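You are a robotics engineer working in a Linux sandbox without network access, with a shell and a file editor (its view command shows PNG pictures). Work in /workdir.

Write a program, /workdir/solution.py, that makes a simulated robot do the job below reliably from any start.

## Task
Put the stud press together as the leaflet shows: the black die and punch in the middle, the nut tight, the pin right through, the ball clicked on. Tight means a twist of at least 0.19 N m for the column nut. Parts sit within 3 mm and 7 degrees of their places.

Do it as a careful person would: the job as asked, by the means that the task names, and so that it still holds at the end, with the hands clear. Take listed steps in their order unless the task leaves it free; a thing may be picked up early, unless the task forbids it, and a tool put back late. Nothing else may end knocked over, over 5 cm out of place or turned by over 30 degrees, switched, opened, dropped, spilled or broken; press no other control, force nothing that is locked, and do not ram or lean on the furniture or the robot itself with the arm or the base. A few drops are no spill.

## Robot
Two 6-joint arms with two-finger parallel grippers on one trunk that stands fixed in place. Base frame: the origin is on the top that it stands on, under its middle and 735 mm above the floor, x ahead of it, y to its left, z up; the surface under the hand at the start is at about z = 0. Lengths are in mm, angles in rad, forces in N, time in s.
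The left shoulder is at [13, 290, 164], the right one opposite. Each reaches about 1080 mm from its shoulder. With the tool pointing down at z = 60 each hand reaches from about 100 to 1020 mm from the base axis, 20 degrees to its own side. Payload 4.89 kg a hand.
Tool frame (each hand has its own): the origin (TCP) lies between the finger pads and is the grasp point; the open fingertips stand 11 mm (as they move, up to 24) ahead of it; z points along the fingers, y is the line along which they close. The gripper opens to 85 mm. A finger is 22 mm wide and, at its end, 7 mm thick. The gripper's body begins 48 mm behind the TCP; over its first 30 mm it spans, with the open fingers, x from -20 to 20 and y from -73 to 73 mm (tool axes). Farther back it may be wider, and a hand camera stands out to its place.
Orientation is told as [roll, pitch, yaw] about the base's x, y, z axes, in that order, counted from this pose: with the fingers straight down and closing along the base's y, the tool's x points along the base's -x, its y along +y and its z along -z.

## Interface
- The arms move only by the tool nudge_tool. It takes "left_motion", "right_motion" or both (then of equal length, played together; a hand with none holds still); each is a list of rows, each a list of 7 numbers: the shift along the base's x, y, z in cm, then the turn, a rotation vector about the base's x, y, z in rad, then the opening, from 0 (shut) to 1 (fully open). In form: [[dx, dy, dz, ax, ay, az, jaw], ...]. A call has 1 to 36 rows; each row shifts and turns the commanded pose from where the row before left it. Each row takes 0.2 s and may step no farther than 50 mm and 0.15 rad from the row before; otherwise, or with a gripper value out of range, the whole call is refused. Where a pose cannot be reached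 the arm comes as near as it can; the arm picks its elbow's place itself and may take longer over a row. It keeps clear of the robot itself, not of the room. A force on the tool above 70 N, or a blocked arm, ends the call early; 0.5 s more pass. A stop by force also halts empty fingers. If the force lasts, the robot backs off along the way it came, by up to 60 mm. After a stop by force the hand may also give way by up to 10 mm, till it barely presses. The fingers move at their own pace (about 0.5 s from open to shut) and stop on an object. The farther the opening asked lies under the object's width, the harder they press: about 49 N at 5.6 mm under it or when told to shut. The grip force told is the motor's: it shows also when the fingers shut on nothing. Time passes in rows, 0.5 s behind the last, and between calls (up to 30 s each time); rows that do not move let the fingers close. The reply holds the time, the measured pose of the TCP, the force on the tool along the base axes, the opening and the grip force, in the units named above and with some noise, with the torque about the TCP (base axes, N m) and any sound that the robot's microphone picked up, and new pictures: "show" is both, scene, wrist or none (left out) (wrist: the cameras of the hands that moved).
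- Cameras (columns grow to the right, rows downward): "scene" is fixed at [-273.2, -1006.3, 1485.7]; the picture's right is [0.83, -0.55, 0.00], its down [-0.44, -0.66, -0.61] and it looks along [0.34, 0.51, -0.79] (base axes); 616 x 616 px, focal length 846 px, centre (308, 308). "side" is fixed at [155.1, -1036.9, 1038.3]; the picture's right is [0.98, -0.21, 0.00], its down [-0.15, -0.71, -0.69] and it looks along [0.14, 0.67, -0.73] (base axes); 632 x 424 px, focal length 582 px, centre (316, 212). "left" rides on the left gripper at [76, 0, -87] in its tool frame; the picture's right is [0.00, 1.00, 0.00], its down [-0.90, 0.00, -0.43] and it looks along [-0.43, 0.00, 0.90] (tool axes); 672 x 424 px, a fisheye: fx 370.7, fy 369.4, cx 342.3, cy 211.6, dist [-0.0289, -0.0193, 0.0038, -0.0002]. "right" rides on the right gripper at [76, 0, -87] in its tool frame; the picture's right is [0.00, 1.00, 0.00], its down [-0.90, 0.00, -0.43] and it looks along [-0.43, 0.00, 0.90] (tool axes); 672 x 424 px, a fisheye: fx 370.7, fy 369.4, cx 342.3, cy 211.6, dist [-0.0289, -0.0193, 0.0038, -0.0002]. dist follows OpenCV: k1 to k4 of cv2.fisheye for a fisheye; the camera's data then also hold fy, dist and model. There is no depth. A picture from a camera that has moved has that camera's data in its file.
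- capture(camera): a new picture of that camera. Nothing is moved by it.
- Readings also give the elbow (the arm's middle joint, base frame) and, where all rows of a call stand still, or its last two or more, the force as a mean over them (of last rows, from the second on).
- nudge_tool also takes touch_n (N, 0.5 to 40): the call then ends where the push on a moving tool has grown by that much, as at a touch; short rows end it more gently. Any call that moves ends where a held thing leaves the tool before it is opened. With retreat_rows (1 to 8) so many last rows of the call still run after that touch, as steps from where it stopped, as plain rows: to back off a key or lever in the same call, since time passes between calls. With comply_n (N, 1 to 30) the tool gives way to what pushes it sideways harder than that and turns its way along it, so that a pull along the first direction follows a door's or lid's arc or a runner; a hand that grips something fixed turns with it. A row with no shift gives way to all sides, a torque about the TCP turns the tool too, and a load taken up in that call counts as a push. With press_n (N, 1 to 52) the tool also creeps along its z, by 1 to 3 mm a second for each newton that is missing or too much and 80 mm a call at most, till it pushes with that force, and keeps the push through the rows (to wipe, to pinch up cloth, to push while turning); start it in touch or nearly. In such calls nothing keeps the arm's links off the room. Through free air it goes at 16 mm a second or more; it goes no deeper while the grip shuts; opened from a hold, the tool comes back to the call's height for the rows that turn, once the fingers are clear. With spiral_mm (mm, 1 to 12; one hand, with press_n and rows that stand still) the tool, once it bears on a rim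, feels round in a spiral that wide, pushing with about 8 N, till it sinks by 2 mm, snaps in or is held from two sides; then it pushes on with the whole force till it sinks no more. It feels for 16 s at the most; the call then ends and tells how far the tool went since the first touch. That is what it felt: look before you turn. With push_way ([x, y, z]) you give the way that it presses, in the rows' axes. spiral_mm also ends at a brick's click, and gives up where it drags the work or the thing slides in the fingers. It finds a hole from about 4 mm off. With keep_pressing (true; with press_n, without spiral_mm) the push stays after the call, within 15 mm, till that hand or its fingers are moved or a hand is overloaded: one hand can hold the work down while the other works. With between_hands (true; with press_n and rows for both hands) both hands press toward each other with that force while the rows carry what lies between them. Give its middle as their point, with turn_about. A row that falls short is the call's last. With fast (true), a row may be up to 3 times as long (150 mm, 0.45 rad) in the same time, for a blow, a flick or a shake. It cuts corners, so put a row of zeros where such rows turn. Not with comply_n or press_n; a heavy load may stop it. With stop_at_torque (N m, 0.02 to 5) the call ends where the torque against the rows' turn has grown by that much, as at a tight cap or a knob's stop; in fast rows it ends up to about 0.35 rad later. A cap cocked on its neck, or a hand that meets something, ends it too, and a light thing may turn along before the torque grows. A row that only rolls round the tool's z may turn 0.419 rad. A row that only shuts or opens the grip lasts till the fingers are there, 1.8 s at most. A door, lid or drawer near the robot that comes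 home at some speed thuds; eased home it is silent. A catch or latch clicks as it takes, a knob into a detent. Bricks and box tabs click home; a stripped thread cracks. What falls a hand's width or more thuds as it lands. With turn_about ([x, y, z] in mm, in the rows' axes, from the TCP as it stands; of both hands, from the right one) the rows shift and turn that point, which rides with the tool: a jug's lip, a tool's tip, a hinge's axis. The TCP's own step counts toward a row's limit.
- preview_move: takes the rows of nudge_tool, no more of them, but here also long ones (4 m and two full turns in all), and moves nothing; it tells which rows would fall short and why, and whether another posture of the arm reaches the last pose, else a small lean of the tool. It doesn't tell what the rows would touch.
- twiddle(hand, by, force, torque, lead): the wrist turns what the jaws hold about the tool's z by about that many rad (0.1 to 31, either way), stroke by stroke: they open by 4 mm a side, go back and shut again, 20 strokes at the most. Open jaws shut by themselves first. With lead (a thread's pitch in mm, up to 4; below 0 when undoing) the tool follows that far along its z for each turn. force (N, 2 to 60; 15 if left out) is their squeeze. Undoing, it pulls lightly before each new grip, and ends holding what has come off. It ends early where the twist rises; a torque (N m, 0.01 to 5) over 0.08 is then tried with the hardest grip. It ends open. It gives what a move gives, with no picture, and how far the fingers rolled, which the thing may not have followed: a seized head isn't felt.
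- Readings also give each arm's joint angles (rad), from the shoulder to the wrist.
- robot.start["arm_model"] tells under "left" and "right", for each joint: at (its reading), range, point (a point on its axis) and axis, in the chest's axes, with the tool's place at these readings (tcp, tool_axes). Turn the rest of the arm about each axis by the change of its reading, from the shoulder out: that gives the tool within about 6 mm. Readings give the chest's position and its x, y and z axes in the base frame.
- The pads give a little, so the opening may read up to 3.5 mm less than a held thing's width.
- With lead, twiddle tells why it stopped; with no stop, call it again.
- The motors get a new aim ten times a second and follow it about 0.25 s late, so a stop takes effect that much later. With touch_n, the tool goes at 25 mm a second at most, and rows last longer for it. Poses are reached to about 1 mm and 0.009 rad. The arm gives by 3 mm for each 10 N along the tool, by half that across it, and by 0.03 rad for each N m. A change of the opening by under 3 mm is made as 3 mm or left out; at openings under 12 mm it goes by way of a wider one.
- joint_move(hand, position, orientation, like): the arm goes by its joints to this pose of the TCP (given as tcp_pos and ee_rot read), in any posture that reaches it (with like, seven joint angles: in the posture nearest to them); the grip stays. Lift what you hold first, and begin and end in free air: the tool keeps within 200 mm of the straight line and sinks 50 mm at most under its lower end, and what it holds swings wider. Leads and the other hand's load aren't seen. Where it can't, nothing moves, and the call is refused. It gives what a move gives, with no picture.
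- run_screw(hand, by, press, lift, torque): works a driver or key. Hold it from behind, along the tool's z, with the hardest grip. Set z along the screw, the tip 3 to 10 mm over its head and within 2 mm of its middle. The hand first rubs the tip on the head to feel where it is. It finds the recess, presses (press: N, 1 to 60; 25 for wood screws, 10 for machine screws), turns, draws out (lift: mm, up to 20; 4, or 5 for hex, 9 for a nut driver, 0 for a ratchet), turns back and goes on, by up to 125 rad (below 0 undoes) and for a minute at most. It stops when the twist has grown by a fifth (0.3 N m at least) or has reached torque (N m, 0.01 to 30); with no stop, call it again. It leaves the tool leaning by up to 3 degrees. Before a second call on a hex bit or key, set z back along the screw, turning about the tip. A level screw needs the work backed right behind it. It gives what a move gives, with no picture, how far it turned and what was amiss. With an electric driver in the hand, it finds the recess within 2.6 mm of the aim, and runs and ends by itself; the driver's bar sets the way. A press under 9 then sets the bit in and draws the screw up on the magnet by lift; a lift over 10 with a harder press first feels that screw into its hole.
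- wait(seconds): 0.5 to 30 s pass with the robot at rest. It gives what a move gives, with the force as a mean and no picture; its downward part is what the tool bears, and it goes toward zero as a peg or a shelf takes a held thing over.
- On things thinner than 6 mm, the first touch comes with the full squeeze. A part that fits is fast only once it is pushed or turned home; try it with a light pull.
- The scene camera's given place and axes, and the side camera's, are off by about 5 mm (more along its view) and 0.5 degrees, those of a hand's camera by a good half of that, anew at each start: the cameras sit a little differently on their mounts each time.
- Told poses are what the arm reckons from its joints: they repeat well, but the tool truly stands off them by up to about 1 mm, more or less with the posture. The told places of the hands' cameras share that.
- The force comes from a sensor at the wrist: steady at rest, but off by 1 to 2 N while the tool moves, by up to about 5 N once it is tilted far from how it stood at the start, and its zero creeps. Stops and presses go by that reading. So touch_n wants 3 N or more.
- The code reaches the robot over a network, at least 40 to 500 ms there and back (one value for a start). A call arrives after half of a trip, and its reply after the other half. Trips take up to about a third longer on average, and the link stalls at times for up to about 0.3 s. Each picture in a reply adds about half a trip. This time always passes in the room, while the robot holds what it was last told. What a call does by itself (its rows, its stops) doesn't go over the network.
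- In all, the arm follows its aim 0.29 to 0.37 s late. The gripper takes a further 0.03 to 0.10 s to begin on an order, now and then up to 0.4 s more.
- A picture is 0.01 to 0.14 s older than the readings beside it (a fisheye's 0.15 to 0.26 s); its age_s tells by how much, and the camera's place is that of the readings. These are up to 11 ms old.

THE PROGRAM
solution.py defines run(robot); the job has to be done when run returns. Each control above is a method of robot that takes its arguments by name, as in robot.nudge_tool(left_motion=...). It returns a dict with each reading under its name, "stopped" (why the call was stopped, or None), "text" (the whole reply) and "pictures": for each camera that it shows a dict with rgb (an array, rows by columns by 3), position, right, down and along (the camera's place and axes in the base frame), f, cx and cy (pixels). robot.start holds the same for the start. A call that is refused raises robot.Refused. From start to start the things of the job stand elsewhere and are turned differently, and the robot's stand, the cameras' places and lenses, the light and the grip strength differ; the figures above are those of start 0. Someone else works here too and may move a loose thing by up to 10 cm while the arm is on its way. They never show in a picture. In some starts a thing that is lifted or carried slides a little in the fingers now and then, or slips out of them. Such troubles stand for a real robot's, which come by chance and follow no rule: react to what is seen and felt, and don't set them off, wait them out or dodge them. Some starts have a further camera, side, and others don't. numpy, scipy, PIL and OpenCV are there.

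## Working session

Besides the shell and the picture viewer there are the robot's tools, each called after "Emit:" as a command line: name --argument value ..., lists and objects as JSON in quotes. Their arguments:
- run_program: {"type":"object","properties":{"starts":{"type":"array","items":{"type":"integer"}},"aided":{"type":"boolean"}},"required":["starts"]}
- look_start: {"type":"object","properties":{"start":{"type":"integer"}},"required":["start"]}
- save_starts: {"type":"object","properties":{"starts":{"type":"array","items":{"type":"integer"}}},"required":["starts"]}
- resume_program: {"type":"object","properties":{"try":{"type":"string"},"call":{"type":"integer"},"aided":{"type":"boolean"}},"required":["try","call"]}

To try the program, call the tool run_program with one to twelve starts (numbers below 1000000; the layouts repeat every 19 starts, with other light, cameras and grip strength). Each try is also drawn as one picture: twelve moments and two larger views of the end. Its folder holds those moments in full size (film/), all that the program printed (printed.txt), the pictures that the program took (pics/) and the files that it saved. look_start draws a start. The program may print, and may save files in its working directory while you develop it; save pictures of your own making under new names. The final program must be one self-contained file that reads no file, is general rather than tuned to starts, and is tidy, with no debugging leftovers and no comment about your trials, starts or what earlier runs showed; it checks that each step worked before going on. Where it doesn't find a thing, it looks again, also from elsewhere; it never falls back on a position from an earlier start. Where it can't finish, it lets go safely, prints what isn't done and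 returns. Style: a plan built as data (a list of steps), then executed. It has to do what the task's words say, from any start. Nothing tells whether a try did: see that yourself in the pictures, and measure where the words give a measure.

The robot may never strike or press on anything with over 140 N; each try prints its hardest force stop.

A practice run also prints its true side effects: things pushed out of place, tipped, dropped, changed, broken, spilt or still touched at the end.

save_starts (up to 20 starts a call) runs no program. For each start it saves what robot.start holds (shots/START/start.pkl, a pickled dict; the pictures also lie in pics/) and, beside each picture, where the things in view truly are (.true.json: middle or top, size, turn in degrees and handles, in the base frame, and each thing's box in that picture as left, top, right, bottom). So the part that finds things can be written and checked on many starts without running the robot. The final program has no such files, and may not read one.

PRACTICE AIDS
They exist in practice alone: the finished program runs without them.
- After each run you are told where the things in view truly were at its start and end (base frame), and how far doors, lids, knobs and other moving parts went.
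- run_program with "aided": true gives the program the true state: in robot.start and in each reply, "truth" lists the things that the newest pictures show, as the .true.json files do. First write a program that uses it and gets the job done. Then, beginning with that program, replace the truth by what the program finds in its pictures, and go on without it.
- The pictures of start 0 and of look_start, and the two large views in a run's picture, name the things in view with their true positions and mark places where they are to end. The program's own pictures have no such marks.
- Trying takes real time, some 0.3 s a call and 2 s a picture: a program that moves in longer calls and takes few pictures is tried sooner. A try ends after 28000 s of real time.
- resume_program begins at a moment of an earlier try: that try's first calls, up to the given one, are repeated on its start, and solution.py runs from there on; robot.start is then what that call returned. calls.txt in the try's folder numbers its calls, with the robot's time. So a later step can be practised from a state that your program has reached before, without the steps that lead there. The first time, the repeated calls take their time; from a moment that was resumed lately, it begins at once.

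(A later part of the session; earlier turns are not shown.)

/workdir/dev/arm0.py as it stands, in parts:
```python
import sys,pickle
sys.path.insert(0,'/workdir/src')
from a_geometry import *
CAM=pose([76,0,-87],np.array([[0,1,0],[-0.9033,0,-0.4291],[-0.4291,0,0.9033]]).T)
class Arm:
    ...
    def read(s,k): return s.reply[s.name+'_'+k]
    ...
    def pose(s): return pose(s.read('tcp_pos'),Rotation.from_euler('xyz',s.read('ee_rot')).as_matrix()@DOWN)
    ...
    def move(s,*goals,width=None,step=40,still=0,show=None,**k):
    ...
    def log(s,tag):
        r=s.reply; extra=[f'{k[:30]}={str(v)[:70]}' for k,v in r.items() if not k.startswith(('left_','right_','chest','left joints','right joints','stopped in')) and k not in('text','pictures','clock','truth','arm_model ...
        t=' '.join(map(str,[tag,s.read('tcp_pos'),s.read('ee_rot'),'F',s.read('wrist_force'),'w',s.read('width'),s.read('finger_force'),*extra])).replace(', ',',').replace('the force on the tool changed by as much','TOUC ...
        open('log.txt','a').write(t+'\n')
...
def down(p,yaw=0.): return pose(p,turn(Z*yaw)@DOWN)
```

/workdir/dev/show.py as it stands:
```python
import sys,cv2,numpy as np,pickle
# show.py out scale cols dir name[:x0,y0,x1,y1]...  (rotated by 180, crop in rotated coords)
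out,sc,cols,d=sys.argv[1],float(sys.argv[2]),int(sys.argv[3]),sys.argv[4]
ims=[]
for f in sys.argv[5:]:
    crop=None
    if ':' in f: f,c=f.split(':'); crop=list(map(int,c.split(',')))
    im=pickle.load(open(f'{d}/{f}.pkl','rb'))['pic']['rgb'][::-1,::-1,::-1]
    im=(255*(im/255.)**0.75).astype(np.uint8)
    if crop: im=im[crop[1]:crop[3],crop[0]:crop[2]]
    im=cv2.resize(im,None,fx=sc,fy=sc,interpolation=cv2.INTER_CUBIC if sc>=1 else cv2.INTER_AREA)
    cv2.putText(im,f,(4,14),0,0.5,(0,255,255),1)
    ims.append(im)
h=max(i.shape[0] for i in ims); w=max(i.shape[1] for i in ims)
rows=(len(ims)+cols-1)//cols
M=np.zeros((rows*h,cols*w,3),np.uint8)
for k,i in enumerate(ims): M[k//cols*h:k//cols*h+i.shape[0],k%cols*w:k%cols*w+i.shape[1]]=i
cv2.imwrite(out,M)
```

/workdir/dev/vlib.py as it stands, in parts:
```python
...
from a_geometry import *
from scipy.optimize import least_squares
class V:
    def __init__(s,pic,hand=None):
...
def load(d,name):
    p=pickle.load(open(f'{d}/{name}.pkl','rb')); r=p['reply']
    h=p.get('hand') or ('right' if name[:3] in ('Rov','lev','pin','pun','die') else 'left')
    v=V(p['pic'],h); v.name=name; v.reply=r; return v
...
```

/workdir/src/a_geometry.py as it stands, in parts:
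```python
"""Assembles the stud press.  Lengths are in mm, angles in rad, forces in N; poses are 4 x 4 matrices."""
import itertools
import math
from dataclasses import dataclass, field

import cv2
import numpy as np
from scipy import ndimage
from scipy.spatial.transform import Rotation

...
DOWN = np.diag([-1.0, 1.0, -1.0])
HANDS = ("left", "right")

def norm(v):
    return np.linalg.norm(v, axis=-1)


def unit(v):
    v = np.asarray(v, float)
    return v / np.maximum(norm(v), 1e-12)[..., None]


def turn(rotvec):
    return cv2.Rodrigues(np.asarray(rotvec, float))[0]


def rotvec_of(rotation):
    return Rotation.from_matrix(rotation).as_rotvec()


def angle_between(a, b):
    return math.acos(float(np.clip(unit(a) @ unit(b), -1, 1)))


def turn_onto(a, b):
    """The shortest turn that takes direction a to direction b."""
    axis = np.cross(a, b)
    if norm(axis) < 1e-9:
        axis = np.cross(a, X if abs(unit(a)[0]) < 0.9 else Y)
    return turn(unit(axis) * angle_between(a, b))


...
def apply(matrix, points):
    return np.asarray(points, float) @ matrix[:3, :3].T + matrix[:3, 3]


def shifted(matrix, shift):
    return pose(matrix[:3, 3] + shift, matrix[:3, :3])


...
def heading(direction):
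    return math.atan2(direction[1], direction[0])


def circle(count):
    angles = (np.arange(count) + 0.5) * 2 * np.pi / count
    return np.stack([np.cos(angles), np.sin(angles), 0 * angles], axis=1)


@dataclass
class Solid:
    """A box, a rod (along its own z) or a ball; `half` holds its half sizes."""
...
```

```bash
cd /workdir; D=$(ls -d runs/*|tail -1); cut -c1-220 $D/log.txt; python3 dev/show.py tmp/a.png 1.25 4 $D spring1:170,50,490,330 springs:170,100,490,380 punch1:170,50,490,330 lever:170,50,490,330 levered:170,100,490,380 pin:170,0,490,280 pinned:170,100,490,380 done0:170,100,490,380
```

```text
at [208.5,45.4,43.4] [0.002,-0.002,0.004] F [-0.1,-0.5,0.3] w 28.0 0.0
 lift [208.3,45.6,103.6] [0.002,-0.002,0.004] F [0.2,0.0,-1.0] w 16.3 37.6
 down(goal 134.5) [345.1,92.4,138.9] [0.002,-0.002,0.004] F [-0.2,0.4,0.8] w 16.3 37.7 row 4 (right hand): the force on the tool changed by as muc
 spiral [345.2,94.1,134.6] [-0.009,-0.012,0.024] F [-0.9,-1.3,0.8] w 16.0 37.8 row 3 (right hand): it sank and bears again,or is held fro the right tool went since the =[0.1,2.0,-4.2]
 open [345.2,94.1,134.5] [-0.007,-0.012,0.023] F [0.0,-0.5,-0.2] w 25.9 0.0
at [504.9,-297.1,44.3] [0.002,-0.002,-0.002] F [-0.3,-0.4,-0.2] w 28.8 0.1
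 lift [505.3,-297.1,103.9] [0.004,-0.002,-0.002] F [0.2,0.0,-0.6] w 16.8 17.3
 down(goal 134.5) [346.1,40.2,139.2] [0.004,0.0,-0.002] F [-0.4,0.0,1.1] w 16.8 17.2 row 4 (right hand): the force on the tool changed by as muc
 spiral [345.5,41.8,133.9] [0.007,-0.004,-0.002] F [-0.2,-0.7,0.3] w 16.8 17.4 row 3 (right hand): it sank and bears again,or is held fro the right tool went since the =[-0.7,1.6,-5.2]
 open [345.5,41.8,133.8] [0.007,-0.004,-0.002] F [0.1,-0.6,-0.3] w 25.9 0.1
at [219.9,-240.1,51.0] [0.002,0.005,1.569] F [-0.2,0.0,1.2] w 29.1 0.3 row 2 (right hand): the force on the tool changed by as muc
 lift [219.2,-240.1,111.5] [0.002,0.005,1.569] F [-0.2,0.2,-0.4] w 16.3 37.7
 down(goal 134.5) [344.8,-11.8,145.7] [0.0,-0.004,0.004] F [-0.7,-0.1,1.2] w 16.0 37.9 row 3 (right hand): the force on the tool changed by as muc
 spiral [344.1,-9.1,141.7] [-0.012,-0.017,0.0] F [-0.5,0.4,0.2] w 15.7 37.1 row 3 (right hand): it sank and bears again,or is held fro the right tool went since the =[-0.6,2.8,-4.0]
 open [344.2,-9.2,141.7] [-0.012,-0.017,0.0] F [-0.6,0.1,-0.1] w 25.9 0.0
at [328.0,-97.0,86.9] [-0.002,-0.002,0.004] F [-1.2,-0.2,-0.4] w 32.0 0.1
 lift [327.8,-97.2,146.9] [0.0,-0.002,0.004] F [-0.1,-0.5,-1.2] w 19.5 37.8
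 down(goal 150.0) [344.5,91.9,202.3] [0.0,0.0,0.004] F [-0.5,0.1,0.0] w 19.5 37.4 row 4 (right hand): the force on the tool changed by as muc
 spiral [344.0,93.8,150.3] [0.009,-0.021,0.004] F [-0.6,-0.2,0.6] w 19.5 37.5 row 3 (right hand): it sank and bears again,or is held fro the right tool went since the =[-0.5,1.9,-52.0]
 open [344.0,93.7,150.2] [0.009,-0.021,0.004] F [-0.9,-0.2,-0.2] w 29.6 0.0
at [375.4,-270.3,86.6] [0.002,0.0,-0.002] F [-0.3,-0.3,0.2] w 32.3 0.0
 lift [375.1,-269.9,146.5] [0.002,0.0,-0.002] F [0.1,-0.1,-0.8] w 20.0 37.5
 down(goal 150.0) [346.4,40.7,150.1] [0.004,0.003,-0.002] F [-0.6,0.3,0.4] w 20.0 38.1 row 21 (right hand): the force on the tool changed by as mu
 open [346.4,40.7,150.1] [0.002,0.001,-0.002] F [-0.2,-0.2,-0.3] w 30.4 0.1
at [354.6,-194.8,87.0] [-0.004,-0.004,-0.002] F [0.0,0.0,-0.5] w 30.4 0.1
 lift [354.5,-194.9,146.8] [-0.003,-0.004,0.007] F [-0.4,-0.2,-1.1] w 20.0 37.8
 down(goal 150.0) [347.6,-12.1,202.4] [-0.002,-0.002,0.007] F [0.0,-0.9,1.0] w 20.0 37.6 row 4 (right hand): the force on the tool changed by as muc
 spiral [346.7,-10.4,150.5] [-0.003,0.028,-0.002] F [-0.3,0.2,0.9] w 20.0 38.1 row 3 (right hand): it sank and bears again,or is held fro the right tool went since the =[-1.0,1.8,-51.8]
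 open [346.7,-10.5,150.5] [-0.003,0.028,-0.002] F [-0.1,0.4,0.2] w 30.4 0.1
at [474.2,-169.9,38.0] [0.002,0.002,0.002] F [-0.4,-0.5,0.0] w 34.4 0.0
 lift [473.7,-170.1,98.3] [0.002,0.0,0.002] F [-0.6,-0.4,-2.5] w 17.9 37.6
 down(goal 165.5) [371.1,40.3,165.8] [0.002,0.002,0.002] F [-0.6,-0.3,-2.1] w 17.9 37.5 row 11 (right hand): the force on the tool changed by as mu
 open [370.7,39.5,166.0] [0.002,0.002,0.002] F [-0.4,-0.1,-0.2] w 28.5 0.0
at [449.2,-317.0,45.1] [-0.004,-0.002,1.569] F [-0.5,-0.6,0.2] w 34.4 0.1
 lift [449.4,-317.1,105.0] [-0.004,-0.002,1.569] F [-0.2,-0.4,-1.1] w 20.3 37.8
pin push goal 9.7 [400.7,11.6,165.7] [-0.002,0.002,1.569] F [-1.5,-5.6,0.5] w 20.3 38.1
pin spiral [399.8,12.3,166.2] [-0.026,0.014,1.551] F [0.0,-1.3,-1.2] w 20.3 38.1 row 3 (right hand): it sank and bears again,or is held fro the right tool went since the =[-1.1,0.6,0.6]
at [506.7,362.8,39.7] [0.0,-0.005,-0.006] F [0.4,0.5,1.2] w 46.1 0.0
 lift [506.6,362.7,99.6] [0.0,-0.005,-0.006] F [0.4,0.1,0.0] w 31.7 37.7
ball touch [320.5,40.1,247.2] [0.002,-0.005,-0.006] F [0.0,1.1,2.4] w 31.7 38.1 row 8 (left hand): TOUCH
 push [320.5,40.1,247.1] [0.0,-0.007,-0.005] F [-0.7,1.1,6.2] w 31.7 37.8
 push [320.6,39.9,246.9] [0.0,-0.007,-0.005] F [-1.1,1.8,11.0] w 31.7 37.4
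 push [320.7,39.7,246.8] [0.0,-0.009,-0.005] F [-2.6,2.6,16.0] w 31.7 37.8
 push [320.6,39.4,246.7] [-0.002,-0.009,-0.005] F [-3.4,3.2,20.6] w 31.7 37.9
 push [321.0,39.4,246.5] [-0.005,-0.009,-0.005] F [-3.7,1.0,22.8] w 31.7 37.7
 push [321.3,39.0,245.7] [-0.007,-0.011,-0.007] F [-4.2,1.1,25.6] w 31.2 37.9
 push [320.7,39.0,244.7] [-0.007,-0.011,-0.007] F [-4.3,0.5,27.3] w 31.2 38.2
 push [320.6,38.8,242.5] [-0.005,-0.011,-0.007] F [-5.2,2.0,28.2] w 31.2 37.5
 push [320.3,38.9,240.6] [-0.005,-0.011,-0.007] F [-4.7,0.9,28.7] w 31.2 37.3
 push [320.7,38.7,239.0] [-0.005,-0.011,-0.007] F [-4.5,0.6,29.0] w 31.2 37.8
 push [320.7,38.4,237.0] [-0.005,-0.011,-0.007] F [-4.9,1.0,28.8] w 31.2 37.6
 push [320.9,38.4,235.1] [-0.007,-0.012,-0.005] F [-2.9,0.1,29.5] w 31.2 37.7
```

View /workdir/tmp/a.png

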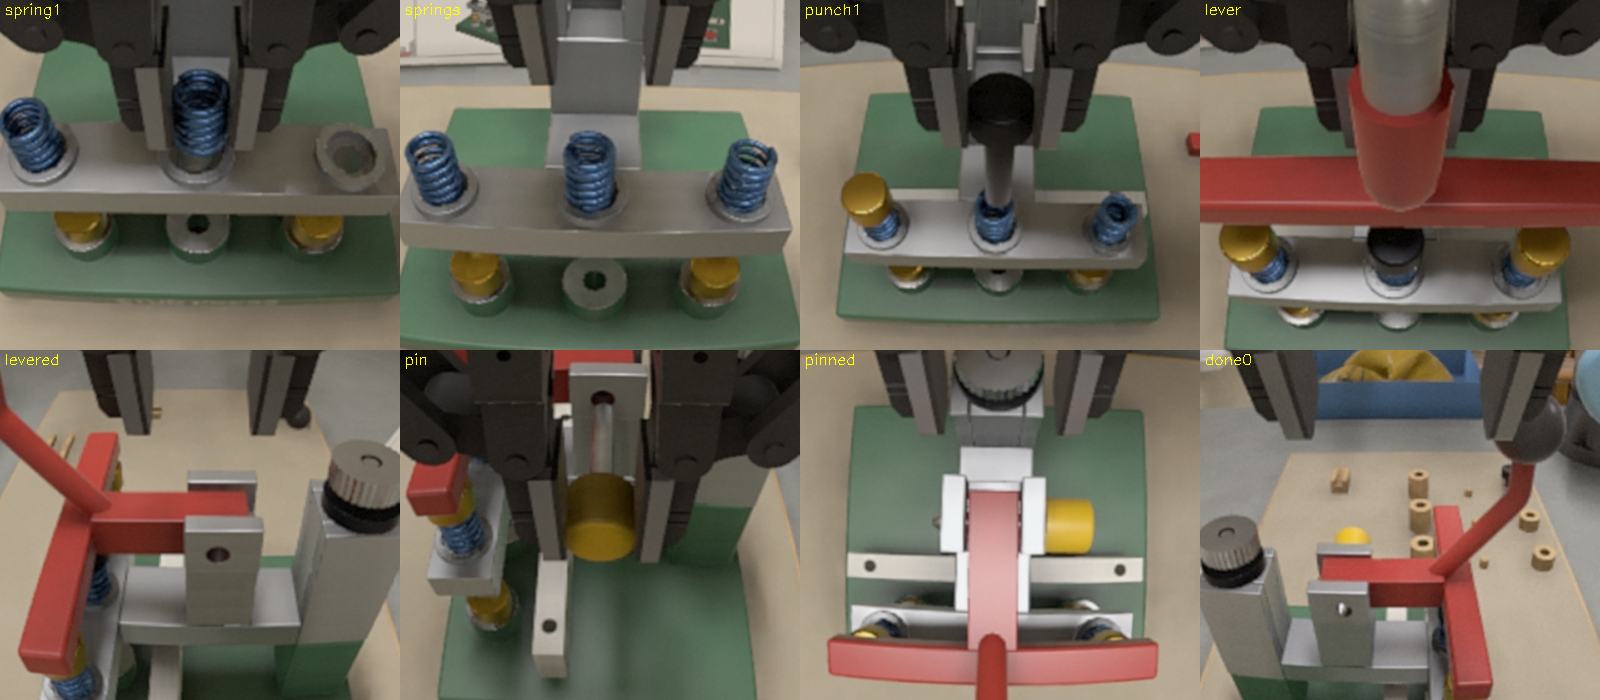

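```bash
cd /workdir; tail -28 runs/009_start1/calls.txt | tr '\n' ';'; cat > solution.py <<'E'
import sys; sys.path.insert(0,'/workdir/dev')
from arm0 import *
P=np.array([345,40.,0])
def run(robot):
    L,R=Arm(robot,'left'),Arm(robot,'right'); L.width=0; L.log('start')
    def extra(r): open('log.txt','a').write('     '+' | '.join(l for l in r['text'].split('\n') if not l.startswith(('left_','right_','chest','clock','left joints')))[:200]+'\n')
    extra(L.move(down(P+[-24.3,0,210+13.4-8+23.5]),touch_n=3,step=1.5)); L.log('ball touch')
    z=L.pose.copy()
    extra(L.move(shifted(L.aim,Z*4),step=1,still=2)); L.log('pull')
    extra(L.move(shifted(L.aim,-Z*10),touch_n=3,step=1.5)); L.log('touch')
    L.move(width=46,still=2); L.move(shifted(L.aim,Z*40)); L.move(width=0,still=2)
    extra(L.move(shifted(L.aim,-Z*40),touch_n=3,step=3)); L.log('top touch')
    for f in (8,15,25,35,45,52):
        extra(L.move(still=8,press_n=f)); L.log('press %d'%f)
    L.move(shifted(L.aim,Z*20)); L.move(width=46,still=2); L.move(z); L.move(width=30,still=3); L.log('regrip')
    for i in range(3):
        extra(L.move(shifted(L.aim,Z*1.5),still=2,touch_n=30)); L.log('pull')
    L.move(width=46,still=2); L.move(shifted(L.aim,Z*50))
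E
```

```text
160 621.1 s nudge_tool;161 622.8 s nudge_tool;162 624.2 s nudge_tool;163 629.3 s nudge_tool;164 633.6 s nudge_tool;165 637.1 s nudge_tool;166 639.6 s nudge_tool;167 641.6 s nudge_tool;168 644.1 s nudge_tool;169 648.4 s nudge_tool;170 650.0 s nudge_tool;171 652.6 s nudge_tool;172 654.2 s nudge_tool;173 655.7 s nudge_tool;174 657.2 s nudge_tool;175 658.7 s nudge_tool;176 660.3 s nudge_tool;177 661.8 s nudge_tool;178 663.3 s nudge_tool;179 664.8 s nudge_tool;180 666.4 s nudge_tool;181 667.9 s nudge_tool;182 669.4 s nudge_tool;183 671.0 s nudge_tool;184 673.5 s nudge_tool;185 674.9 s nudge_tool;186 679.6 s nudge_tool;187 684.5 s nudge_tool;
```

Emit:
resume_program --try "009_start1" --call 170

```text
start 1: the program ran to its end; ended at 697 s after 22 calls; force stops 0; side effects: none; picture: runs/010_start1/film.png
truly, at the start (base frame, mm): edge fence middle [208.0, 159.0, 28.0], turned 79.0 degrees; press head middle [373.0, 245.0, 48.0], turned 73.0 degrees; thick washer middle [330.0, 385.0, 23.0], turned -90.0 degrees; stud die middle [235.0, -195.0, 26.0], turned -90.0 degrees; return spring middle [208.0, 46.0, 23.0], turned 169.0 degrees; stud punch middle [355.0, -195.0, 43.0], turned -90.0 degrees; eyelet die middle [241.0, -283.0, 24.0], turned 61.0 degrees; return spring middle [220.0, -240.0, 23.0], turned 12.0 degrees; eyelet punch middle [375.0, -270.0, 43.0], turned -19.0 degrees; stud die middle [291.0, -60.0, 24.0], turned 3.0 degrees; return spring middle [505.0, -297.0, 23.0], turned 52.0 degrees; stud punch middle [328.0, -97.0, 43.0], turned 96.0 degrees; press lever middle [467.0, -170.0, 58.0], turned -90.0 degrees; pivot pin middle [449.0, -294.0, 27.0], turned 24.0 degrees; column nut middle [442.0,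 404.0, 19.0], turned -166.0 degrees; handle ball middle [507.0, 363.0, 26.0], turned -166.0 degrees
truly, at the end (base frame, mm): edge fence middle [378.0, 41.0, 46.0], turned 90.0 degrees; press head middle [404.0, 41.0, 123.0], turned -90.0 degrees; thick washer middle [459.0, 40.0, 159.0], turned -90.0 degrees; stud die middle [345.0, -12.0, 44.0], turned -90.0 degrees; return spring middle [345.0, 93.0, 114.0], turned 162.0 degrees; stud punch middle [346.0, -12.0, 106.0], turned -90.0 degrees; eyelet die middle [241.0, -283.0, 24.0], turned 61.0 degrees; return spring middle [346.0, -11.0, 114.0], turned -67.0 degrees; eyelet punch middle [346.0, 41.0, 106.0], turned -17.0 degrees; stud die middle [345.0, 92.0, 44.0], turned 3.0 degrees; return spring middle [346.0, 41.0, 114.0], turned 53.0 degrees; stud punch middle [346.0, 93.0, 106.0], turned 97.0 degrees; press lever middle [362.0, 40.0, 185.0], turned -90.0 degrees; pivot pin middle [401.0, 33.0, 147.0], turned 8.0 degrees; column nut middle [458.0, 40.0, 170.0], turned 64.0 degrees; handle ball middle [320.0, 40.0, 232.0], turned -166.0 degrees
!! short None [ -0.1   0.2 -18.9]
```

```bash
cd /workdir; D=$(ls -d runs/*|tail -1); cut -c1-200 $D/log.txt; cat $D/printed.txt | tail -5
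```

```text
start [320.5,40.0,263.7] [0.0,-0.005,-0.005] F [0.1,0.5,1.3] w 31.7 37.6
     stopped in row 14 (left hand): the force on the tool changed by as much as was asked; the commanded pose now lies on the row's line, as far along as the tool got
ball touch [320.4,40.3,247.3] [0.002,-0.005,-0.005] F [-0.4,0.2,1.8] w 31.7 37.7 row 14 (left hand): the force on the tool changed by as muc
     
pull [320.3,39.9,250.8] [0.0,-0.005,-0.005] F [0.3,0.3,0.3] w 31.7 37.5
     stopped in row 5 (left hand): the force on the tool changed by as much as was asked; the commanded pose now lies on the row's line, as far along as the tool got
touch [320.4,40.0,247.5] [0.002,-0.005,-0.005] F [0.4,0.8,1.7] w 31.7 37.5 row 5 (left hand): TOUCH
     stopped in row 8 (left hand): the force on the tool changed by as much as was asked; the commanded pose now lies on the row's line, as far along as the tool got
top touch [320.5,40.0,270.7] [0.002,-0.005,0.002] F [0.3,0.0,2.0] w 0.0 27.7 row 8 (left hand): TOUCH
     
press 8 [320.5,39.8,270.4] [0.0,-0.007,0.002] F [-0.8,0.8,7.8] w 0.0 28.6
     
press 15 [320.6,39.5,270.2] [-0.002,-0.007,0.002] F [-1.6,1.1,14.8] w 0.0 28.3
     
press 25 [320.9,39.1,269.7] [-0.001,-0.003,0.002] F [-3.6,0.8,24.6] w 0.0 27.6
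     heard: snap
press 35 [320.3,39.1,268.4] [-0.005,-0.005,0.002] F [-5.3,1.4,36.2] w 0.0 27.8 heard=snap
     
press 45 [320.4,38.6,268.3] [-0.005,-0.005,0.004] F [-7.9,3.6,46.5] w 0.0 27.5
     
press 52 [320.3,38.6,268.1] [-0.009,-0.005,0.003] F [-9.1,1.5,51.8] w 0.0 27.4
regrip [320.4,41.2,245.2] [0.004,-0.005,-0.007] F [0.2,-0.3,1.0] w 31.7 18.4
     
pull [320.5,41.3,245.6] [0.004,-0.003,-0.007] F [0.3,0.0,-0.9] w 31.7 18.1
     
pull [320.4,41.2,246.9] [0.004,-0.005,-0.007] F [-0.1,-0.3,-0.9] w 31.7 18.7
     
pull [320.5,41.3,248.1] [0.004,-0.005,-0.007] F [0.5,0.0,-1.8] w 31.7 36.9
!! short None [ -0.1   0.2 -18.9]
```

```bash
cd /workdir
cp src/a_geometry.py dev/a_geometry_old.py; sed -i "s#^sys.path.insert(0,'/workdir/src')##; s/from a_geometry import/from a_geometry_old import/" dev/vlib.py dev/arm0.py
python3 - <<'E'
s=open('/workdir/src/a_geometry.py').read()
s=s[:s.index('@dataclass\nclass Solid')]
s=s.replace('''import itertools
import math
from dataclasses import dataclass, field
''','''import itertools
import math
from dataclasses import dataclass
from functools import cached_property, lru_cache
''').replace('from scipy.spatial.transform import Rotation','from scipy.optimize import least_squares\nfrom scipy.spatial.transform import Rotation')
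s=s.replace('''def norm(v):
    return np.linalg.norm(v, axis=-1)
''','''def norm(v):
    v = np.asarray(v)
    return np.sqrt(np.einsum("...i,...i", v, v))
''')
s+='''def steps(half, spacing):
    """Evenly spread values between -half and half."""
    count = max(1, round(2 * half / spacing))
    return ((np.arange(count) + 0.5) * 2 / count - 1) * half


BOX, ROD, BALL = 0, 2, 3  # how many of a solid's axes are round


@dataclass
class Solid:
    """A box, a rod (along its own z) or a ball; `half` holds its half sizes."""
    form: int
    frame: np.ndarray
    half: np.ndarray
    paint: str

    def surface(self, spacing):
        """Points and outward normals all over the solid."""
        half, patches = self.half, []
        if self.form == BALL:
            count = round(4 * np.pi * half[0] ** 2 / spacing ** 2)
            height, angle = steps(1, 2 / count), np.arange(count) * np.pi * (3 - math.sqrt(5))
            normals = np.stack([np.cos(angle), np.sin(angle), 0 * angle], 1) * np.sqrt(1 - height ** 2)[:, None]
            normals[:, 2] = height
            patches.append((normals * half[0], normals))
        if self.form == ROD:
            ring = circle(max(6, round(2 * np.pi * half[0] / spacing)))
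            patches += [(ring * half[0] + Z * height, ring) for height in steps(half[2], spacing)]
        for k, sign in itertools.product(range(self.form, 3), (-1, 1)):
            lines = [[sign * half[k]] if j == k else steps(half[j], spacing) for j in range(3)]
            points = np.array(list(itertools.product(*lines)))
            points = points[norm(points[:, :self.form]) <= half[0]]
            patches.append((points, np.tile(sign * np.eye(3)[k], (len(points), 1))))
        points, normals = map(np.concatenate, zip(*patches))
        return apply(self.frame, points), normals @ self.frame[:3, :3].T

    def edges(self, spacing):
        """Points and tangents of the sharp edges, as a list of pairs."""
        rotation, half, edges = self.frame[:3, :3], self.half, []
        if self.form == ROD:
            edges = [rim(apply(self.frame, Z * end), rotation[:, 2], half[0], spacing) for end in (-half[2], half[2])]
        if self.form == BOX:
            for k, u, v in itertools.product(range(3), (-1, 1), (-1, 1)):
                points = np.roll([0, u, v], k) * half + steps(half[k], spacing)[:, None] * np.eye(3)[k]
                edges.append((apply(self.frame, points), np.tile(rotation[:, k], (len(points), 1))))
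        return edges

    def contours(self, eye, spacing):
        """Like the edges, for the lines along which a round solid turns away from the eye."""
        centre, axis, radius = self.frame[:3, 3], self.frame[:3, 2], self.half[0]
        sight = eye - centre - (axis * ((eye - centre) @ axis) if self.form == ROD else 0)
        if self.form == BOX or norm(sight) < 1.2 * radius:
            return []
        sine, sight = radius / norm(sight), unit(sight)
        centre, radius = centre + sight * radius * sine, radius * math.sqrt(1 - sine * sine)
        if self.form == BALL:
            return [rim(centre, sight, radius, spacing)]
        line, aside = centre + steps(self.half[2], spacing)[:, None] * axis, radius * cross(axis, sight)
        return [(line + sign * aside, np.tile(axis, (len(line), 1))) for sign in (-1, 1)]


def rim(centre, normal, radius, spacing):
    ring, rotation = circle(max(12, round(2 * np.pi * radius / spacing))), turn_onto(Z, normal)
    return centre + radius * ring @ rotation.T, cross(Z, ring) @ rotation.T


def box(x, y, z, paint=""):
    low, high = np.sort(np.array([x, y, z], float)).T
    return Solid(BOX, pose((low + high) / 2), (high - low) / 2, paint)


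def beam(start, end, half_x, half_y, paint="", form=BOX):
    start, end = np.array(start, float), np.array(end, float)
    frame = pose((start + end) / 2, turn_onto(Z, end - start))
    return Solid(form, frame, np.array([half_x, half_y, norm(end - start) / 2]), paint)


def rod(start, end, radius, paint=""):
    return beam(start, end, radius, radius, paint, ROD)


def post(z, radius, paint="", at=(0, 0)):
    return rod((*at, z[0]), (*at, z[1]), radius, paint)


def ball(centre, radius, paint=""):
    return Solid(BALL, pose(centre), np.full(3, float(radius)), paint)


@dataclass
class Bulk:
    """Many solids in arrays, for distances and rays."""
    centre: np.ndarray
    axes: np.ndarray
    half: np.ndarray
    flat: np.ndarray

    @staticmethod
    def of(solids):
        frames = np.array([solid.frame for solid in solids])
        return Bulk(frames[:, None, :3, 3], frames[:, :3, :3], np.array([[solid.half] for solid in solids]),
                    np.array([[np.arange(3) >= solid.form] for solid in solids]))

    def __add__(self, other):
        return Bulk(*(np.concatenate(pair) for pair in zip(vars(self).values(), vars(other).values())))

    def __getitem__(self, which):
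        return Bulk(*(values[which] for values in vars(self).values()))

    def at(self, placing):
        return Bulk(apply(placing, self.centre), placing[:3, :3] @ self.axes, self.half, self.flat)

    def near(self, point, reach):
        return self[self.distances(point[None])[:, 0] < reach]

    def distances(self, points):
        """Signed distances, a row for each solid."""
        local = np.abs((points - self.centre) @ self.axes)
        over = np.where(self.flat, local - self.half, -1e6)
        radial = norm(local * ~self.flat) - self.half[..., 0]
        over[..., 0] = np.where(self.flat[..., 0], over[..., 0], radial)
        deepest = np.maximum(np.maximum(over[..., 0], over[..., 1]), over[..., 2])
        return norm(np.maximum(over, 0)) + np.minimum(deepest, 0)

    def distance(self, points):
        return self.distances(points).min(0, initial=1e3)

    def hit(self, origins, directions, shrink=0.0):
        """How far each ray runs until it is inside a solid; infinite where it meets none."""
        start, way, half = (origins - self.centre) @ self.axes, directions @ self.axes, self.half - shrink
        rate = 1 / np.where(np.abs(way) < 1e-9, 1e-9, way)
        middle, span = -start * rate, np.where(self.flat, half * np.abs(rate), np.inf)
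        start, way = start * ~self.flat, way * ~self.flat
        a, b = norm(way) ** 2 + 1e-12, np.einsum("...i,...i", start, way)
        root = np.sqrt(np.maximum(b * b - a * (norm(start) ** 2 - half[..., 0] ** 2), 0))
        near, far = np.maximum((-b - root) / a, 0), (root - b) / a
        for k in range(3):
            near, far = np.maximum(near, middle[..., k] - span[..., k]), np.minimum(far, middle[..., k] + span[..., k])
        return np.where(near < far, near, np.inf).min(0, initial=np.inf)


class Shape:
    """A rigid body made of solids.  `holes` are (centre, normal, radius) of the holes in its faces."""

    def __init__(self, solids, holes=(), spacing=2.5):
        self.solids, self.holes, self.spacing = solids, holes, spacing
        self.bulk = Bulk.of(solids)

    @cached_property
    def sharp(self):
        edges = [rim(np.array(centre, float), normal, radius, self.spacing) for centre, normal, radius in self.holes]
        edges += [edge for solid in self.solids for edge in solid.edges(self.spacing)]
        return tuple(map(np.concatenate, zip((np.zeros((0, 3)),) * 2, *edges)))

    @cached_property
    def faces(self):
        """Points, normals and paints of the outer surface."""
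        patches = [solid.surface(self.spacing) for solid in self.solids]
        points, normals = map(np.concatenate, zip(*patches))
        paints = np.repeat([solid.paint for solid in self.solids], [len(patch[0]) for patch in patches])
        outer = self.bulk.distance(points + 0.2 * normals) > 0
        return points[outer], normals[outer], paints[outer]

    @cached_property
    def skin(self):
        return np.concatenate([self.faces[0], self.sharp[0]])

    @cached_property
    def centre(self):
        return (self.skin.min(0) + self.skin.max(0)) / 2

    @cached_property
    def radius(self):
        return norm(self.skin - self.centre).max()

    def outline(self, eye):
        """Points and tangents of the edges and contours that the shape does not hide from the eye."""
        edges = [self.sharp] + [edge for solid in self.solids for edge in solid.contours(eye, self.spacing)]
        points, tangents = map(np.concatenate, zip(*edges))
        free = np.isinf(self.bulk.hit(points, unit(eye - points), 0.25))
        return points[free], tangents[free]
'''
s=s.replace('''def turn(rotvec):''','''def cross(a, b):
    a, b = np.asarray(a), np.asarray(b)
    return a[..., [1, 2, 0]] * b[..., [2, 0, 1]] - a[..., [2, 0, 1]] * b[..., [1, 2, 0]]


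def turn(rotvec):''').replace('np.cross(','cross(')
open('/workdir/src/a_geometry.py','w').write(s)
E
cat > src/b_models.py <<'E'
# ---------------------------------------------------------------- the kit
# The bench frame stands on the table under the middle die seat: x towards the column, y to the left, z up.
# Each part's own frame is turned like the bench frame once the part is fitted.

BOARD_TOP = 11.0
STATIONS = (52.0, 0.0, -52.0)
COLUMN_X, PIVOT_X, HANDLE_X = 112.7, 56.0, -24.5
HOLDER_ROWS = (-170, -235, -300)
SIDES = (-1, 1)

BASE = Shape(
    [box((-29.5, 138.8), (-98.9, 98.9), (BOARD_TOP, 28), "green"),
     box((COLUMN_X - 17.3, COLUMN_X + 17.3), (-17.3, 17.3), (28, 87), "green"),
     box((COLUMN_X - 9.6, COLUMN_X + 9.6), (-9.6, 9.6), (87, 153.5)),
     post((153.5, 175), 3.9, at=(COLUMN_X, 0))]
    + [post((28, 44.5), 13.9, at=(0, y)) for y in STATIONS]
    + [post((28, 45), 2.6, at=(33, 72 * side)) for side in SIDES],
    [((0, y, 44.5), Z, 4.6) for y in STATIONS], spacing=4)
BOARD = Shape([box((-140, 187), (-417, 418), (0, BOARD_TOP))], spacing=20)
HOLDERS = Bulk.of(
    [post((BOARD_TOP, top), radius, at=(x, y)) for y in HOLDER_ROWS
     for x, radius, top in ((-110, 11.8, 26), (-49.5, 4, 21), (10, 11.8, 41))]
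    + [box((x - 2.7, x + 2.7), (-334, -304), (BOARD_TOP, 29)) for x in (97.4, 112.3)]
    + [box((-36, 4), (y - 2.8, y + 2.8), (BOARD_TOP, 19)) for y in (337, 352.5)]
    + [box((x - 3, x + 3), (228, 290), (BOARD_TOP, 19)) for x in (-110, -90)])
ROOM = Bulk.of([
    box((-420, 440), (-680, 630), (-50, 0)),  # table
    box((432, 900), (-1500, 1500), (-50, 1500)),  # wall ahead
    box((-1500, 900), (622, 1000), (-50, 1500)),  # wall to the left
    box((370, 440), (-1500, -520), (120, 260)),  # window sill
    box((-115, 230), (-820, -553), (0, 90)),  # bin
    beam((236, 40, -9), (393, 40, 262), 15, 218),  # leaflet
    box((290, 440), (-178, 258), (0, 110))])  # its prop
CAMERA_POLE = Bulk.of([post((0, 90), 52), box((-80, 85), (-35, 35), (75, 130)), rod((10, 0, 120), (-190, 0, 900), 30)])


def die_shape(paint):
    return Shape([post((0, 14), 4.0, paint), post((14, 25.6), 10.6, paint)], spacing=2)


def punch_shape(paint):
    return Shape([post((0, 52), 4.1, paint), post((52, 63.6), 9.5, paint)], spacing=2)


FENCE = Shape([box((-7, 7), (-85.8, 85.8), (0, 33.5), "white")],
              [((0, 72 * side, z), Z, 3.1) for side in SIDES for z in (0, 33.5)], spacing=3)
HEAD = Shape(
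    [box((-13.9, 13.9), (-69.8, 69.8), (0, 14.8), "steel"),
     box((13.9, COLUMN_X - 17.9), (-17.7, 17.7), (0, 14.8), "steel"),
     box((44.1, 71.6), (-10.3, 10.3), (14.8, 51.2), "steel")]
    + [post((14.8, 18), 11.4, "steel", at=(0, y)) for y in STATIONS]
    + [box((44.1, 71.6), (10.3 * side, 18.3 * side), (14.8, 72.6), "steel") for side in SIDES]
    + [box((COLUMN_X - 17.9, COLUMN_X + 17.9), (10.7 * side, 17.9 * side), (0, 69.3), "steel") for side in SIDES]
    + [box((COLUMN_X + 10.7 * side, COLUMN_X + 17.9 * side), (-10.7, 10.7), (0, 69.3), "steel") for side in SIDES],
    [((0, y, 18), Z, 9.2) for y in STATIONS] + [((PIVOT_X, 18.3 * side, 60.8), Y, 4.4) for side in SIDES], spacing=3)
WASHER = Shape([post((0, 6.4), 16.6, "black")], [((0, 0, z), Z, 4.2) for z in (0, 6.4)], spacing=2)
NUT = Shape([post((0, 14.7), 15.3, "grey")], [((0, 0, z), Z, 3.9) for z in (0, 14.7)], spacing=2)
SPRING = Shape([post((0, 23.4), 8.0, "blue")], spacing=2)
LEVER = Shape(
    [box((-7.2, 7.2), (-65.1, 65.1), (0, 12.3), "red"), box((7.2, 66.7), (-8.8, 8.8), (0, 17.7), "red"),
     rod((10, 0, 16), (HANDLE_X, 0, 59.5), 5, "red"), post((59.5, 79), 5, "red", at=(HANDLE_X, 0)),
     post((79, 92.3), 4.1, at=(HANDLE_X, 0))],
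    [((PIVOT_X, 8.8 * side, 9.2), Y, 4.0) for side in SIDES], spacing=3)
PIN = Shape([post((0, 42), 3.8), post((42, 59.5), 10.1, "yellow")], spacing=2)
KNOB = Shape([ball((0, 0, 13.3), 15.4, "black")], spacing=2)


def fingertip(width):
    """How far the fingertips stand ahead of the TCP at this opening."""
    return math.sqrt(57.15 ** 2 - (width / 2 - 4.9) ** 2) - 32.3


@lru_cache(maxsize=None)
def gripper(width):
    """The hand in its tool frame, opened to this width: (the fingers' ends, the rest)."""
    tip, inner, ends = fingertip(width), width / 2, []
    rest = [box((-16, 16), (-34, 34), (-100, -48)), post((-200, -94), 38), box((-56, -30), (-18, 18), (-119, -79)),
            beam((36, 0, -122), (70, 0, -104), 6, 12), beam((88, 0, -112), (76, 0, -88), 14, 22)]
    for side in SIDES:
        ends += [box((-11, 11), (side * inner, side * (inner + 7.3)), (tip - 37, tip)),
                 box((-11, 11), (side * (inner + 7.3), side * (inner + 12.5)), (tip - 37, tip - 7))]
        knuckle = np.array([0, side * (51 + 0.09 * width), -63 - 0.29 * width])
        rest += [box((-14, 14), (side * (inner + 1), side * (inner + 15)), (tip - 46, tip - 31)),
                 box((-14.5, 14.5), (side * (inner + 7), side * (inner + 31)), (tip - 60, tip - 43)),
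                 beam((0, side * (inner + 24), tip - 52), knuckle, 17, 9),
                 beam(knuckle, (0, side * 28, -85), 17, 10),
                 beam((0, side * (inner + 7), tip - 44), (0, side * 13, -75), 19.5, 6)]
    return Shape(ends, spacing=4), Shape(rest, spacing=9)
E
cat > src/c_arm.py <<'E'
# ---------------------------------------------------------------- the arms

OPEN = 85.0
CAMERA_MOUNT = pose((76, 0, -87), turn(Y * -0.4435) @ turn(Z * np.pi / 2))


class Setback(Exception):
    """A move or a check did not go as planned; the step may be tried again."""


class Dropped(Setback):
    """The part has left the fingers."""


def tool_rotation(direction, yaw):
    """Fingers along `direction`, swung there from straight down after a turn by `yaw`."""
    return turn_onto(-Z, direction) @ turn(Z * yaw) @ DOWN


def sphere_chain(*links):
    """Rows of (x, y, z, radius) along links given as (start, end, radius, count)."""
    return np.concatenate([np.column_stack([start + np.arange(count)[:, None] / (count - 1) * (end - start),
                                            np.full(count, radius)]) for start, end, radius, count in links])


def sphere_gap(some, others):
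    return (norm(some[:, None, :3] - others[:, :3]) - some[:, None, 3] - others[:, 3]).min()


HAND_SPHERES = np.array([[0, 0, 0, 26], [0, 35, -35, 30], [0, -35, -35, 30], [0, 40, -72, 28], [0, -40, -72, 28],
                         [0, 0, -105, 44], [0, 0, -150, 42], [82, 0, -100, 25], [-40, 0, -100, 24]], float)


@dataclass
class Posture:
    """Where an arm's links are, as spheres, and how its wrist is rolled."""
    turret: float
    roll: float
    trunk: np.ndarray
    forearm: np.ndarray
    wrist: np.ndarray
    hand: np.ndarray

    @cached_property
    def spheres(self):
        return np.concatenate([self.trunk, self.forearm, self.wrist, self.hand])


class Arm:
    def __init__(self, robot, name):
        self.robot, self.name, self.reply = robot, name, robot.start
        self.side = 1 if name == "left" else -1
        model = robot.start["arm_model"][name]
        point, across = np.array(model["point"]), np.array(model["axis"][1])
        self.ranges = np.array(model["range"])[[0, 1, 3, 4, 5, 6]]
        self.root = point[0] + robot.start["chest position"]
        self.offset = (point[5] - point[0]) @ across
        self.upper, self.fore, self.crank = (norm(cross(point[j] - point[i], across)) for i, j in ((1, 3), (3, 4), (5, 6)))
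        self.reach = (np.array(model["tcp"]) - point[5]) @ np.array(model["tool_axes"][2])
        self.crank = (point[6] - point[5]) @ np.array(model["axis"][5]) * self.side
        self.aim, self.opening = self.tool, min(OPEN, self.width)
        self.mount = np.eye(4)  # where the camera truly sits, from its told place
        self.tint = None  # the colour of the board in this camera
        self.load = None  # the part in the fingers

    @property
    def tool(self):
        rotation = Rotation.from_euler("xyz", self.reply[self.name + "_ee_rot"]).as_matrix() @ DOWN
        return pose(self.reply[self.name + "_tcp_pos"], rotation)

    @property
    def width(self):
        return self.reply[self.name + "_width"]

    @property
    def force(self):
        return np.array(self.reply[self.name + "_wrist_force"])

    def posture(self, tool, spare=0.08):
        """The elbow-up posture that reaches this pose with `spare` left in each joint, or None."""
        along = tool[:3, 2]
        wrist = tool[:3, 3] - self.reach * along
        radius = norm((wrist - self.root)[:2])
        if radius < abs(self.offset) + 25:
            return None
        turret = heading(wrist - self.root) - math.asin(self.offset / radius)
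        ahead = np.array([math.cos(turret), math.sin(turret), 0])
        across = cross(Z, ahead)
        crank = unit(cross(along, across))
        knee = wrist - self.crank * crank - self.root
        out, up = knee @ ahead, knee[2]
        cosine = (out ** 2 + up ** 2 - self.upper ** 2 - self.fore ** 2) / (2 * self.upper * self.fore)
        if abs(cosine) > 0.95 + 0.04 * (cosine < 0) or abs(along @ across) > 0.92:
            return None
        bend = math.acos(cosine)
        lift = math.atan2(out, up) - math.atan2(self.fore * math.sin(bend), self.upper + self.fore * cosine)
        roll = math.atan2(-tool[:3, 1] @ crank, -tool[:3, 0] @ crank)
        joints = np.array([turret, lift, bend, lift + bend + math.atan2(crank[2], crank @ ahead), np.pi / 2, roll])
        if (joints < self.ranges[:, 0] + spare).any() or (joints > self.ranges[:, 1] - spare).any():
            return None
        aside = across * np.sign(self.offset)
        elbow = self.root + self.upper * (ahead * math.sin(lift) + Z * math.cos(lift))
        knee = self.root + ahead * out + Z * up
        return Posture(
            turret, roll,
            sphere_chain((self.root - Z * 140, self.root, 68, 4), (self.root, self.root + aside * 145, 62, 4),
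                         (self.root + aside * 138, elbow + aside * 138, 56, 9)),
            sphere_chain((elbow + aside * 140, elbow, 60, 3), (elbow, knee + aside * 7, 44, 9)),
            sphere_chain((knee, knee + aside * 134, 44, 4), (wrist - crank * 110, wrist, 44, 3),
                         (wrist - along * 15, wrist + along * 50, 44, 3)),
            np.column_stack([apply(tool, HAND_SPHERES[:, :3]), HAND_SPHERES[:, 3]]))

    def yaw_of(self, tool):
        """The tool's yaw, counted so that the wrist does not wind past its stop."""
        yaw = heading(-(turn_onto(tool[:3, 2], -Z) @ tool[:3, 0]))
        posture = self.posture(tool, -0.1)
        wound = posture.turret + posture.roll if posture else 0.0
        return yaw + 2 * np.pi * round((wound - yaw) / (2 * np.pi))

    def leg(self, start, goal, step):
        """Poses along the straight way from start to goal, a row apart."""
        shift, swing = goal[:3, 3] - start[:3, 3], angle_between(start[:3, 2], goal[:3, 2])
        first, last = self.yaw_of(start), self.yaw_of(goal)
        count = max(1, math.ceil(max(norm(shift) / step, math.hypot(1.2 * swing, last - first) / 0.135)))
        return [pose(start[:3, 3] + share * shift,
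                     tool_rotation(unit(start[:3, 2] + share * (goal[:3, 2] - start[:3, 2])), first + share * (last - first)))
                for share in np.arange(1, count + 1) / count]

    def rows(self, poses):
        rows, last = [], self.aim
        for goal in poses:
            shift, twist = (goal[:3, 3] - last[:3, 3]) / 10, rotvec_of(goal[:3, :3] @ last[:3, :3].T)
            count = max(1, math.ceil(norm(twist) / 0.148))
            rows += [[*map(float, shift / count), *map(float, twist / count), float(self.opening / OPEN)]] * count
            last = goal
        return rows

    def can_follow(self, goals):
        """The robot's own word on whether it reaches all poses on the way through these goals."""
        poses = [p for start, goal in zip([self.aim] + goals, goals) for p in self.leg(start, goal, 45)]
        keep = sorted(set(np.linspace(0, len(poses) - 1, 34).round().astype(int)))
        rows, last = [], self.aim
        for goal in (poses[k] for k in keep):
            rows.append([*map(float, (goal[:3, 3] - last[:3, 3]) / 10),
                         *map(float, rotvec_of(goal[:3, :3] @ last[:3, :3].T)), float(self.opening / OPEN)])
            last = goal
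        try:
            return "fall short" not in self.robot.preview_move(**{self.name + "_motion": rows})["text"]
        except self.robot.Refused:
            return False

    def move(self, *goals, opening=None, step=45, rest=0, show=False, **options):
        """Go through the goals in straight legs, then stand for `rest` rows.  Returns why it stopped, if it did."""
        self.opening = self.opening if opening is None else float(np.clip(opening, 0, OPEN))
        poses = []
        for start, goal in zip((self.aim,) + goals, goals):
            if not np.allclose(start, goal, atol=1e-4):
                poses += poses[-1:] + self.leg(start, goal, step)
        goal = poses[-1] if poses else self.aim
        rows = self.rows(poses + [goal] * max(rest, 3 * show, not poses))
        for first in range(0, len(rows), 36):
            shown = {"show": "wrist"} if show and first + 36 >= len(rows) else {}
            self.reply = self.robot.nudge_tool(**{self.name + "_motion": rows[first:first + 36]}, **shown, **options)
            if self.reply["stopped"] or "out of reach" in self.reply["text"]:
                break
        stopped, miss = self.reply["stopped"], self.tool[:3, 3] - goal[:3, 3]
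        astray = norm(miss) > 6 or angle_between(self.tool[:3, 0], goal[:3, 0]) > 0.08
        self.aim = self.tool if stopped or astray or "press_n" in options else shifted(goal, 0.4 * miss)
        if self.load and self.width < self.load.grip.width - 6:
            raise Dropped(f"the {self.load.name} has left the fingers")
        if not options and (stopped or astray):
            raise Setback(f"the {self.name} arm did not get where it was sent ({stopped or 'out of reach'})")
        return stopped

    def trim(self, goal, within=0.35):
        """Bring the TCP as close to the goal as the joints allow."""
        for _ in range(3):
            self.move(goal, step=10, rest=1)
            if norm(cross(self.tool[:3, 3] - goal[:3, 3], goal[:3, 2])) < within:
                break

    def picture(self):
        """A picture from the hand at rest: the one that came with the last move, or a new one."""
        picture = self.reply["pictures"].get(self.name)
        if picture is None or self.reply is self.robot.start:
            picture = self.robot.capture(camera=self.name)["pictures"][self.name]
        return picture
E
sed -i 's/self.upper, self.fore, self.crank = (norm(cross(point\[j\] - point\[i\], across)) for i, j in ((1, 3), (3, 4), (5, 6)))/self.upper, self.fore = (norm(cross(point[j] - point[i], across)) for i, j in ((1, 3), (3, 4)))/' src/c_arm.py
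cat > dev/build.py <<'E'
import glob,sys
def source(upto='z'):
    return '\n\n'.join(open(f).read().strip('\n')+'\n' for f in sorted(glob.glob('/workdir/src/*.py')) if f.split('/')[-1][0]<=upto)
if __name__=='__main__':
    extra=''.join('\n\n'+open(f).read() for f in sys.argv[2:])
    open('/workdir/solution.py','w').write(source(sys.argv[1] if len(sys.argv)>1 else 'z')+extra)
E
cat > dev/S.py <<'E'
import build,sys,pickle,glob,os,json,time
open('/workdir/dev/_all.py','w').write(build.source())
from _all import *
np.set_printoptions(precision=2,suppress=True,linewidth=170)
E
cd dev; cat > t6.py <<'E'
from S import *
class Rb: start=pickle.load(open('/workdir/shots/1/start.pkl','rb'))
arms={h:Arm(Rb,h) for h in HANDS}
a=arms['left']; print(a.upper,a.fore,a.crank,a.reach,a.offset,a.root,arms['right'].crank,arms['right'].offset); print(CAMERA_MOUNT)
for f in sorted(glob.glob('/workdir/runs/007_start1/*.pkl'))[::7]:
    p=pickle.load(open(f,'rb')); a=arms[p['hand']]; a.reply=p['reply']; t=time.time(); P=a.posture(a.tool,0); t=time.time()-t
    q=a.reply[a.name+'_joint angles']; print(a.name,q[0],q[6],P and (round(P.turret,3),round(P.roll,3)),round(a.yaw_of(a.tool),2),a.reply[a.name+'_elbow'],P and P.forearm[2,:3],round(t*1e3,2))
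for w in (22,85): print([len(s.skin) for s in gripper(w)],fingertip(w))
E
python3 t6.py
```

```text
425.0944432755037 392.01079561260764 100.02558000000003 242.04312000000002 -134.02586 [ 59.9 420.  164. ] 100.03756000000003 133.98096
[[  0.    -0.9   -0.43  76.  ]
 [  1.     0.     0.     0.  ]
 [  0.    -0.43   0.9  -87.  ]
 [  0.     0.     0.     1.  ]]
left 0.534 0.529 (-0.534, 0.528) 0.0 [92.0, 393.2, 587.0] [ 95.17 399.13 587.11] 0.39
left 0.513 0.014 (-0.512, 0.013) -0.5 [166.0, 353.1, 570.0] [168.8  358.76 570.32] 0.24
right 0.67 0.154 (0.671, -0.153) 0.5 [104.9, -375.1, 583.9] [ 109.32 -380.8   584.37] 0.25
left 0.543 -1.023 (-0.544, -1.024) -1.57 [-113.0, 516.8, 539.9] [-109.67  522.47  540.1 ] 0.22
left 0.098 0.091 (-0.098, 0.091) -0.0 [39.1, 415.0, 589.1] [ 39.88 421.96 588.62] 0.22
right 0.354 0.328 (0.353, -0.326) -0.0 [49.0, -417.1, 589.0] [  51.1  -423.24  588.97] 0.2
right -0.024 -0.019 (-0.025, 0.02) -0.0 [53.9, -412.9, 589.0] [  53.44 -419.84  589.03] 0.2
left 0.354 -3.056 None -3.41 [-88.0, 467.0, 559.9] None 0.11
[660, 1571] 24.523520658262633
[660, 1577] 10.7390810775509
```

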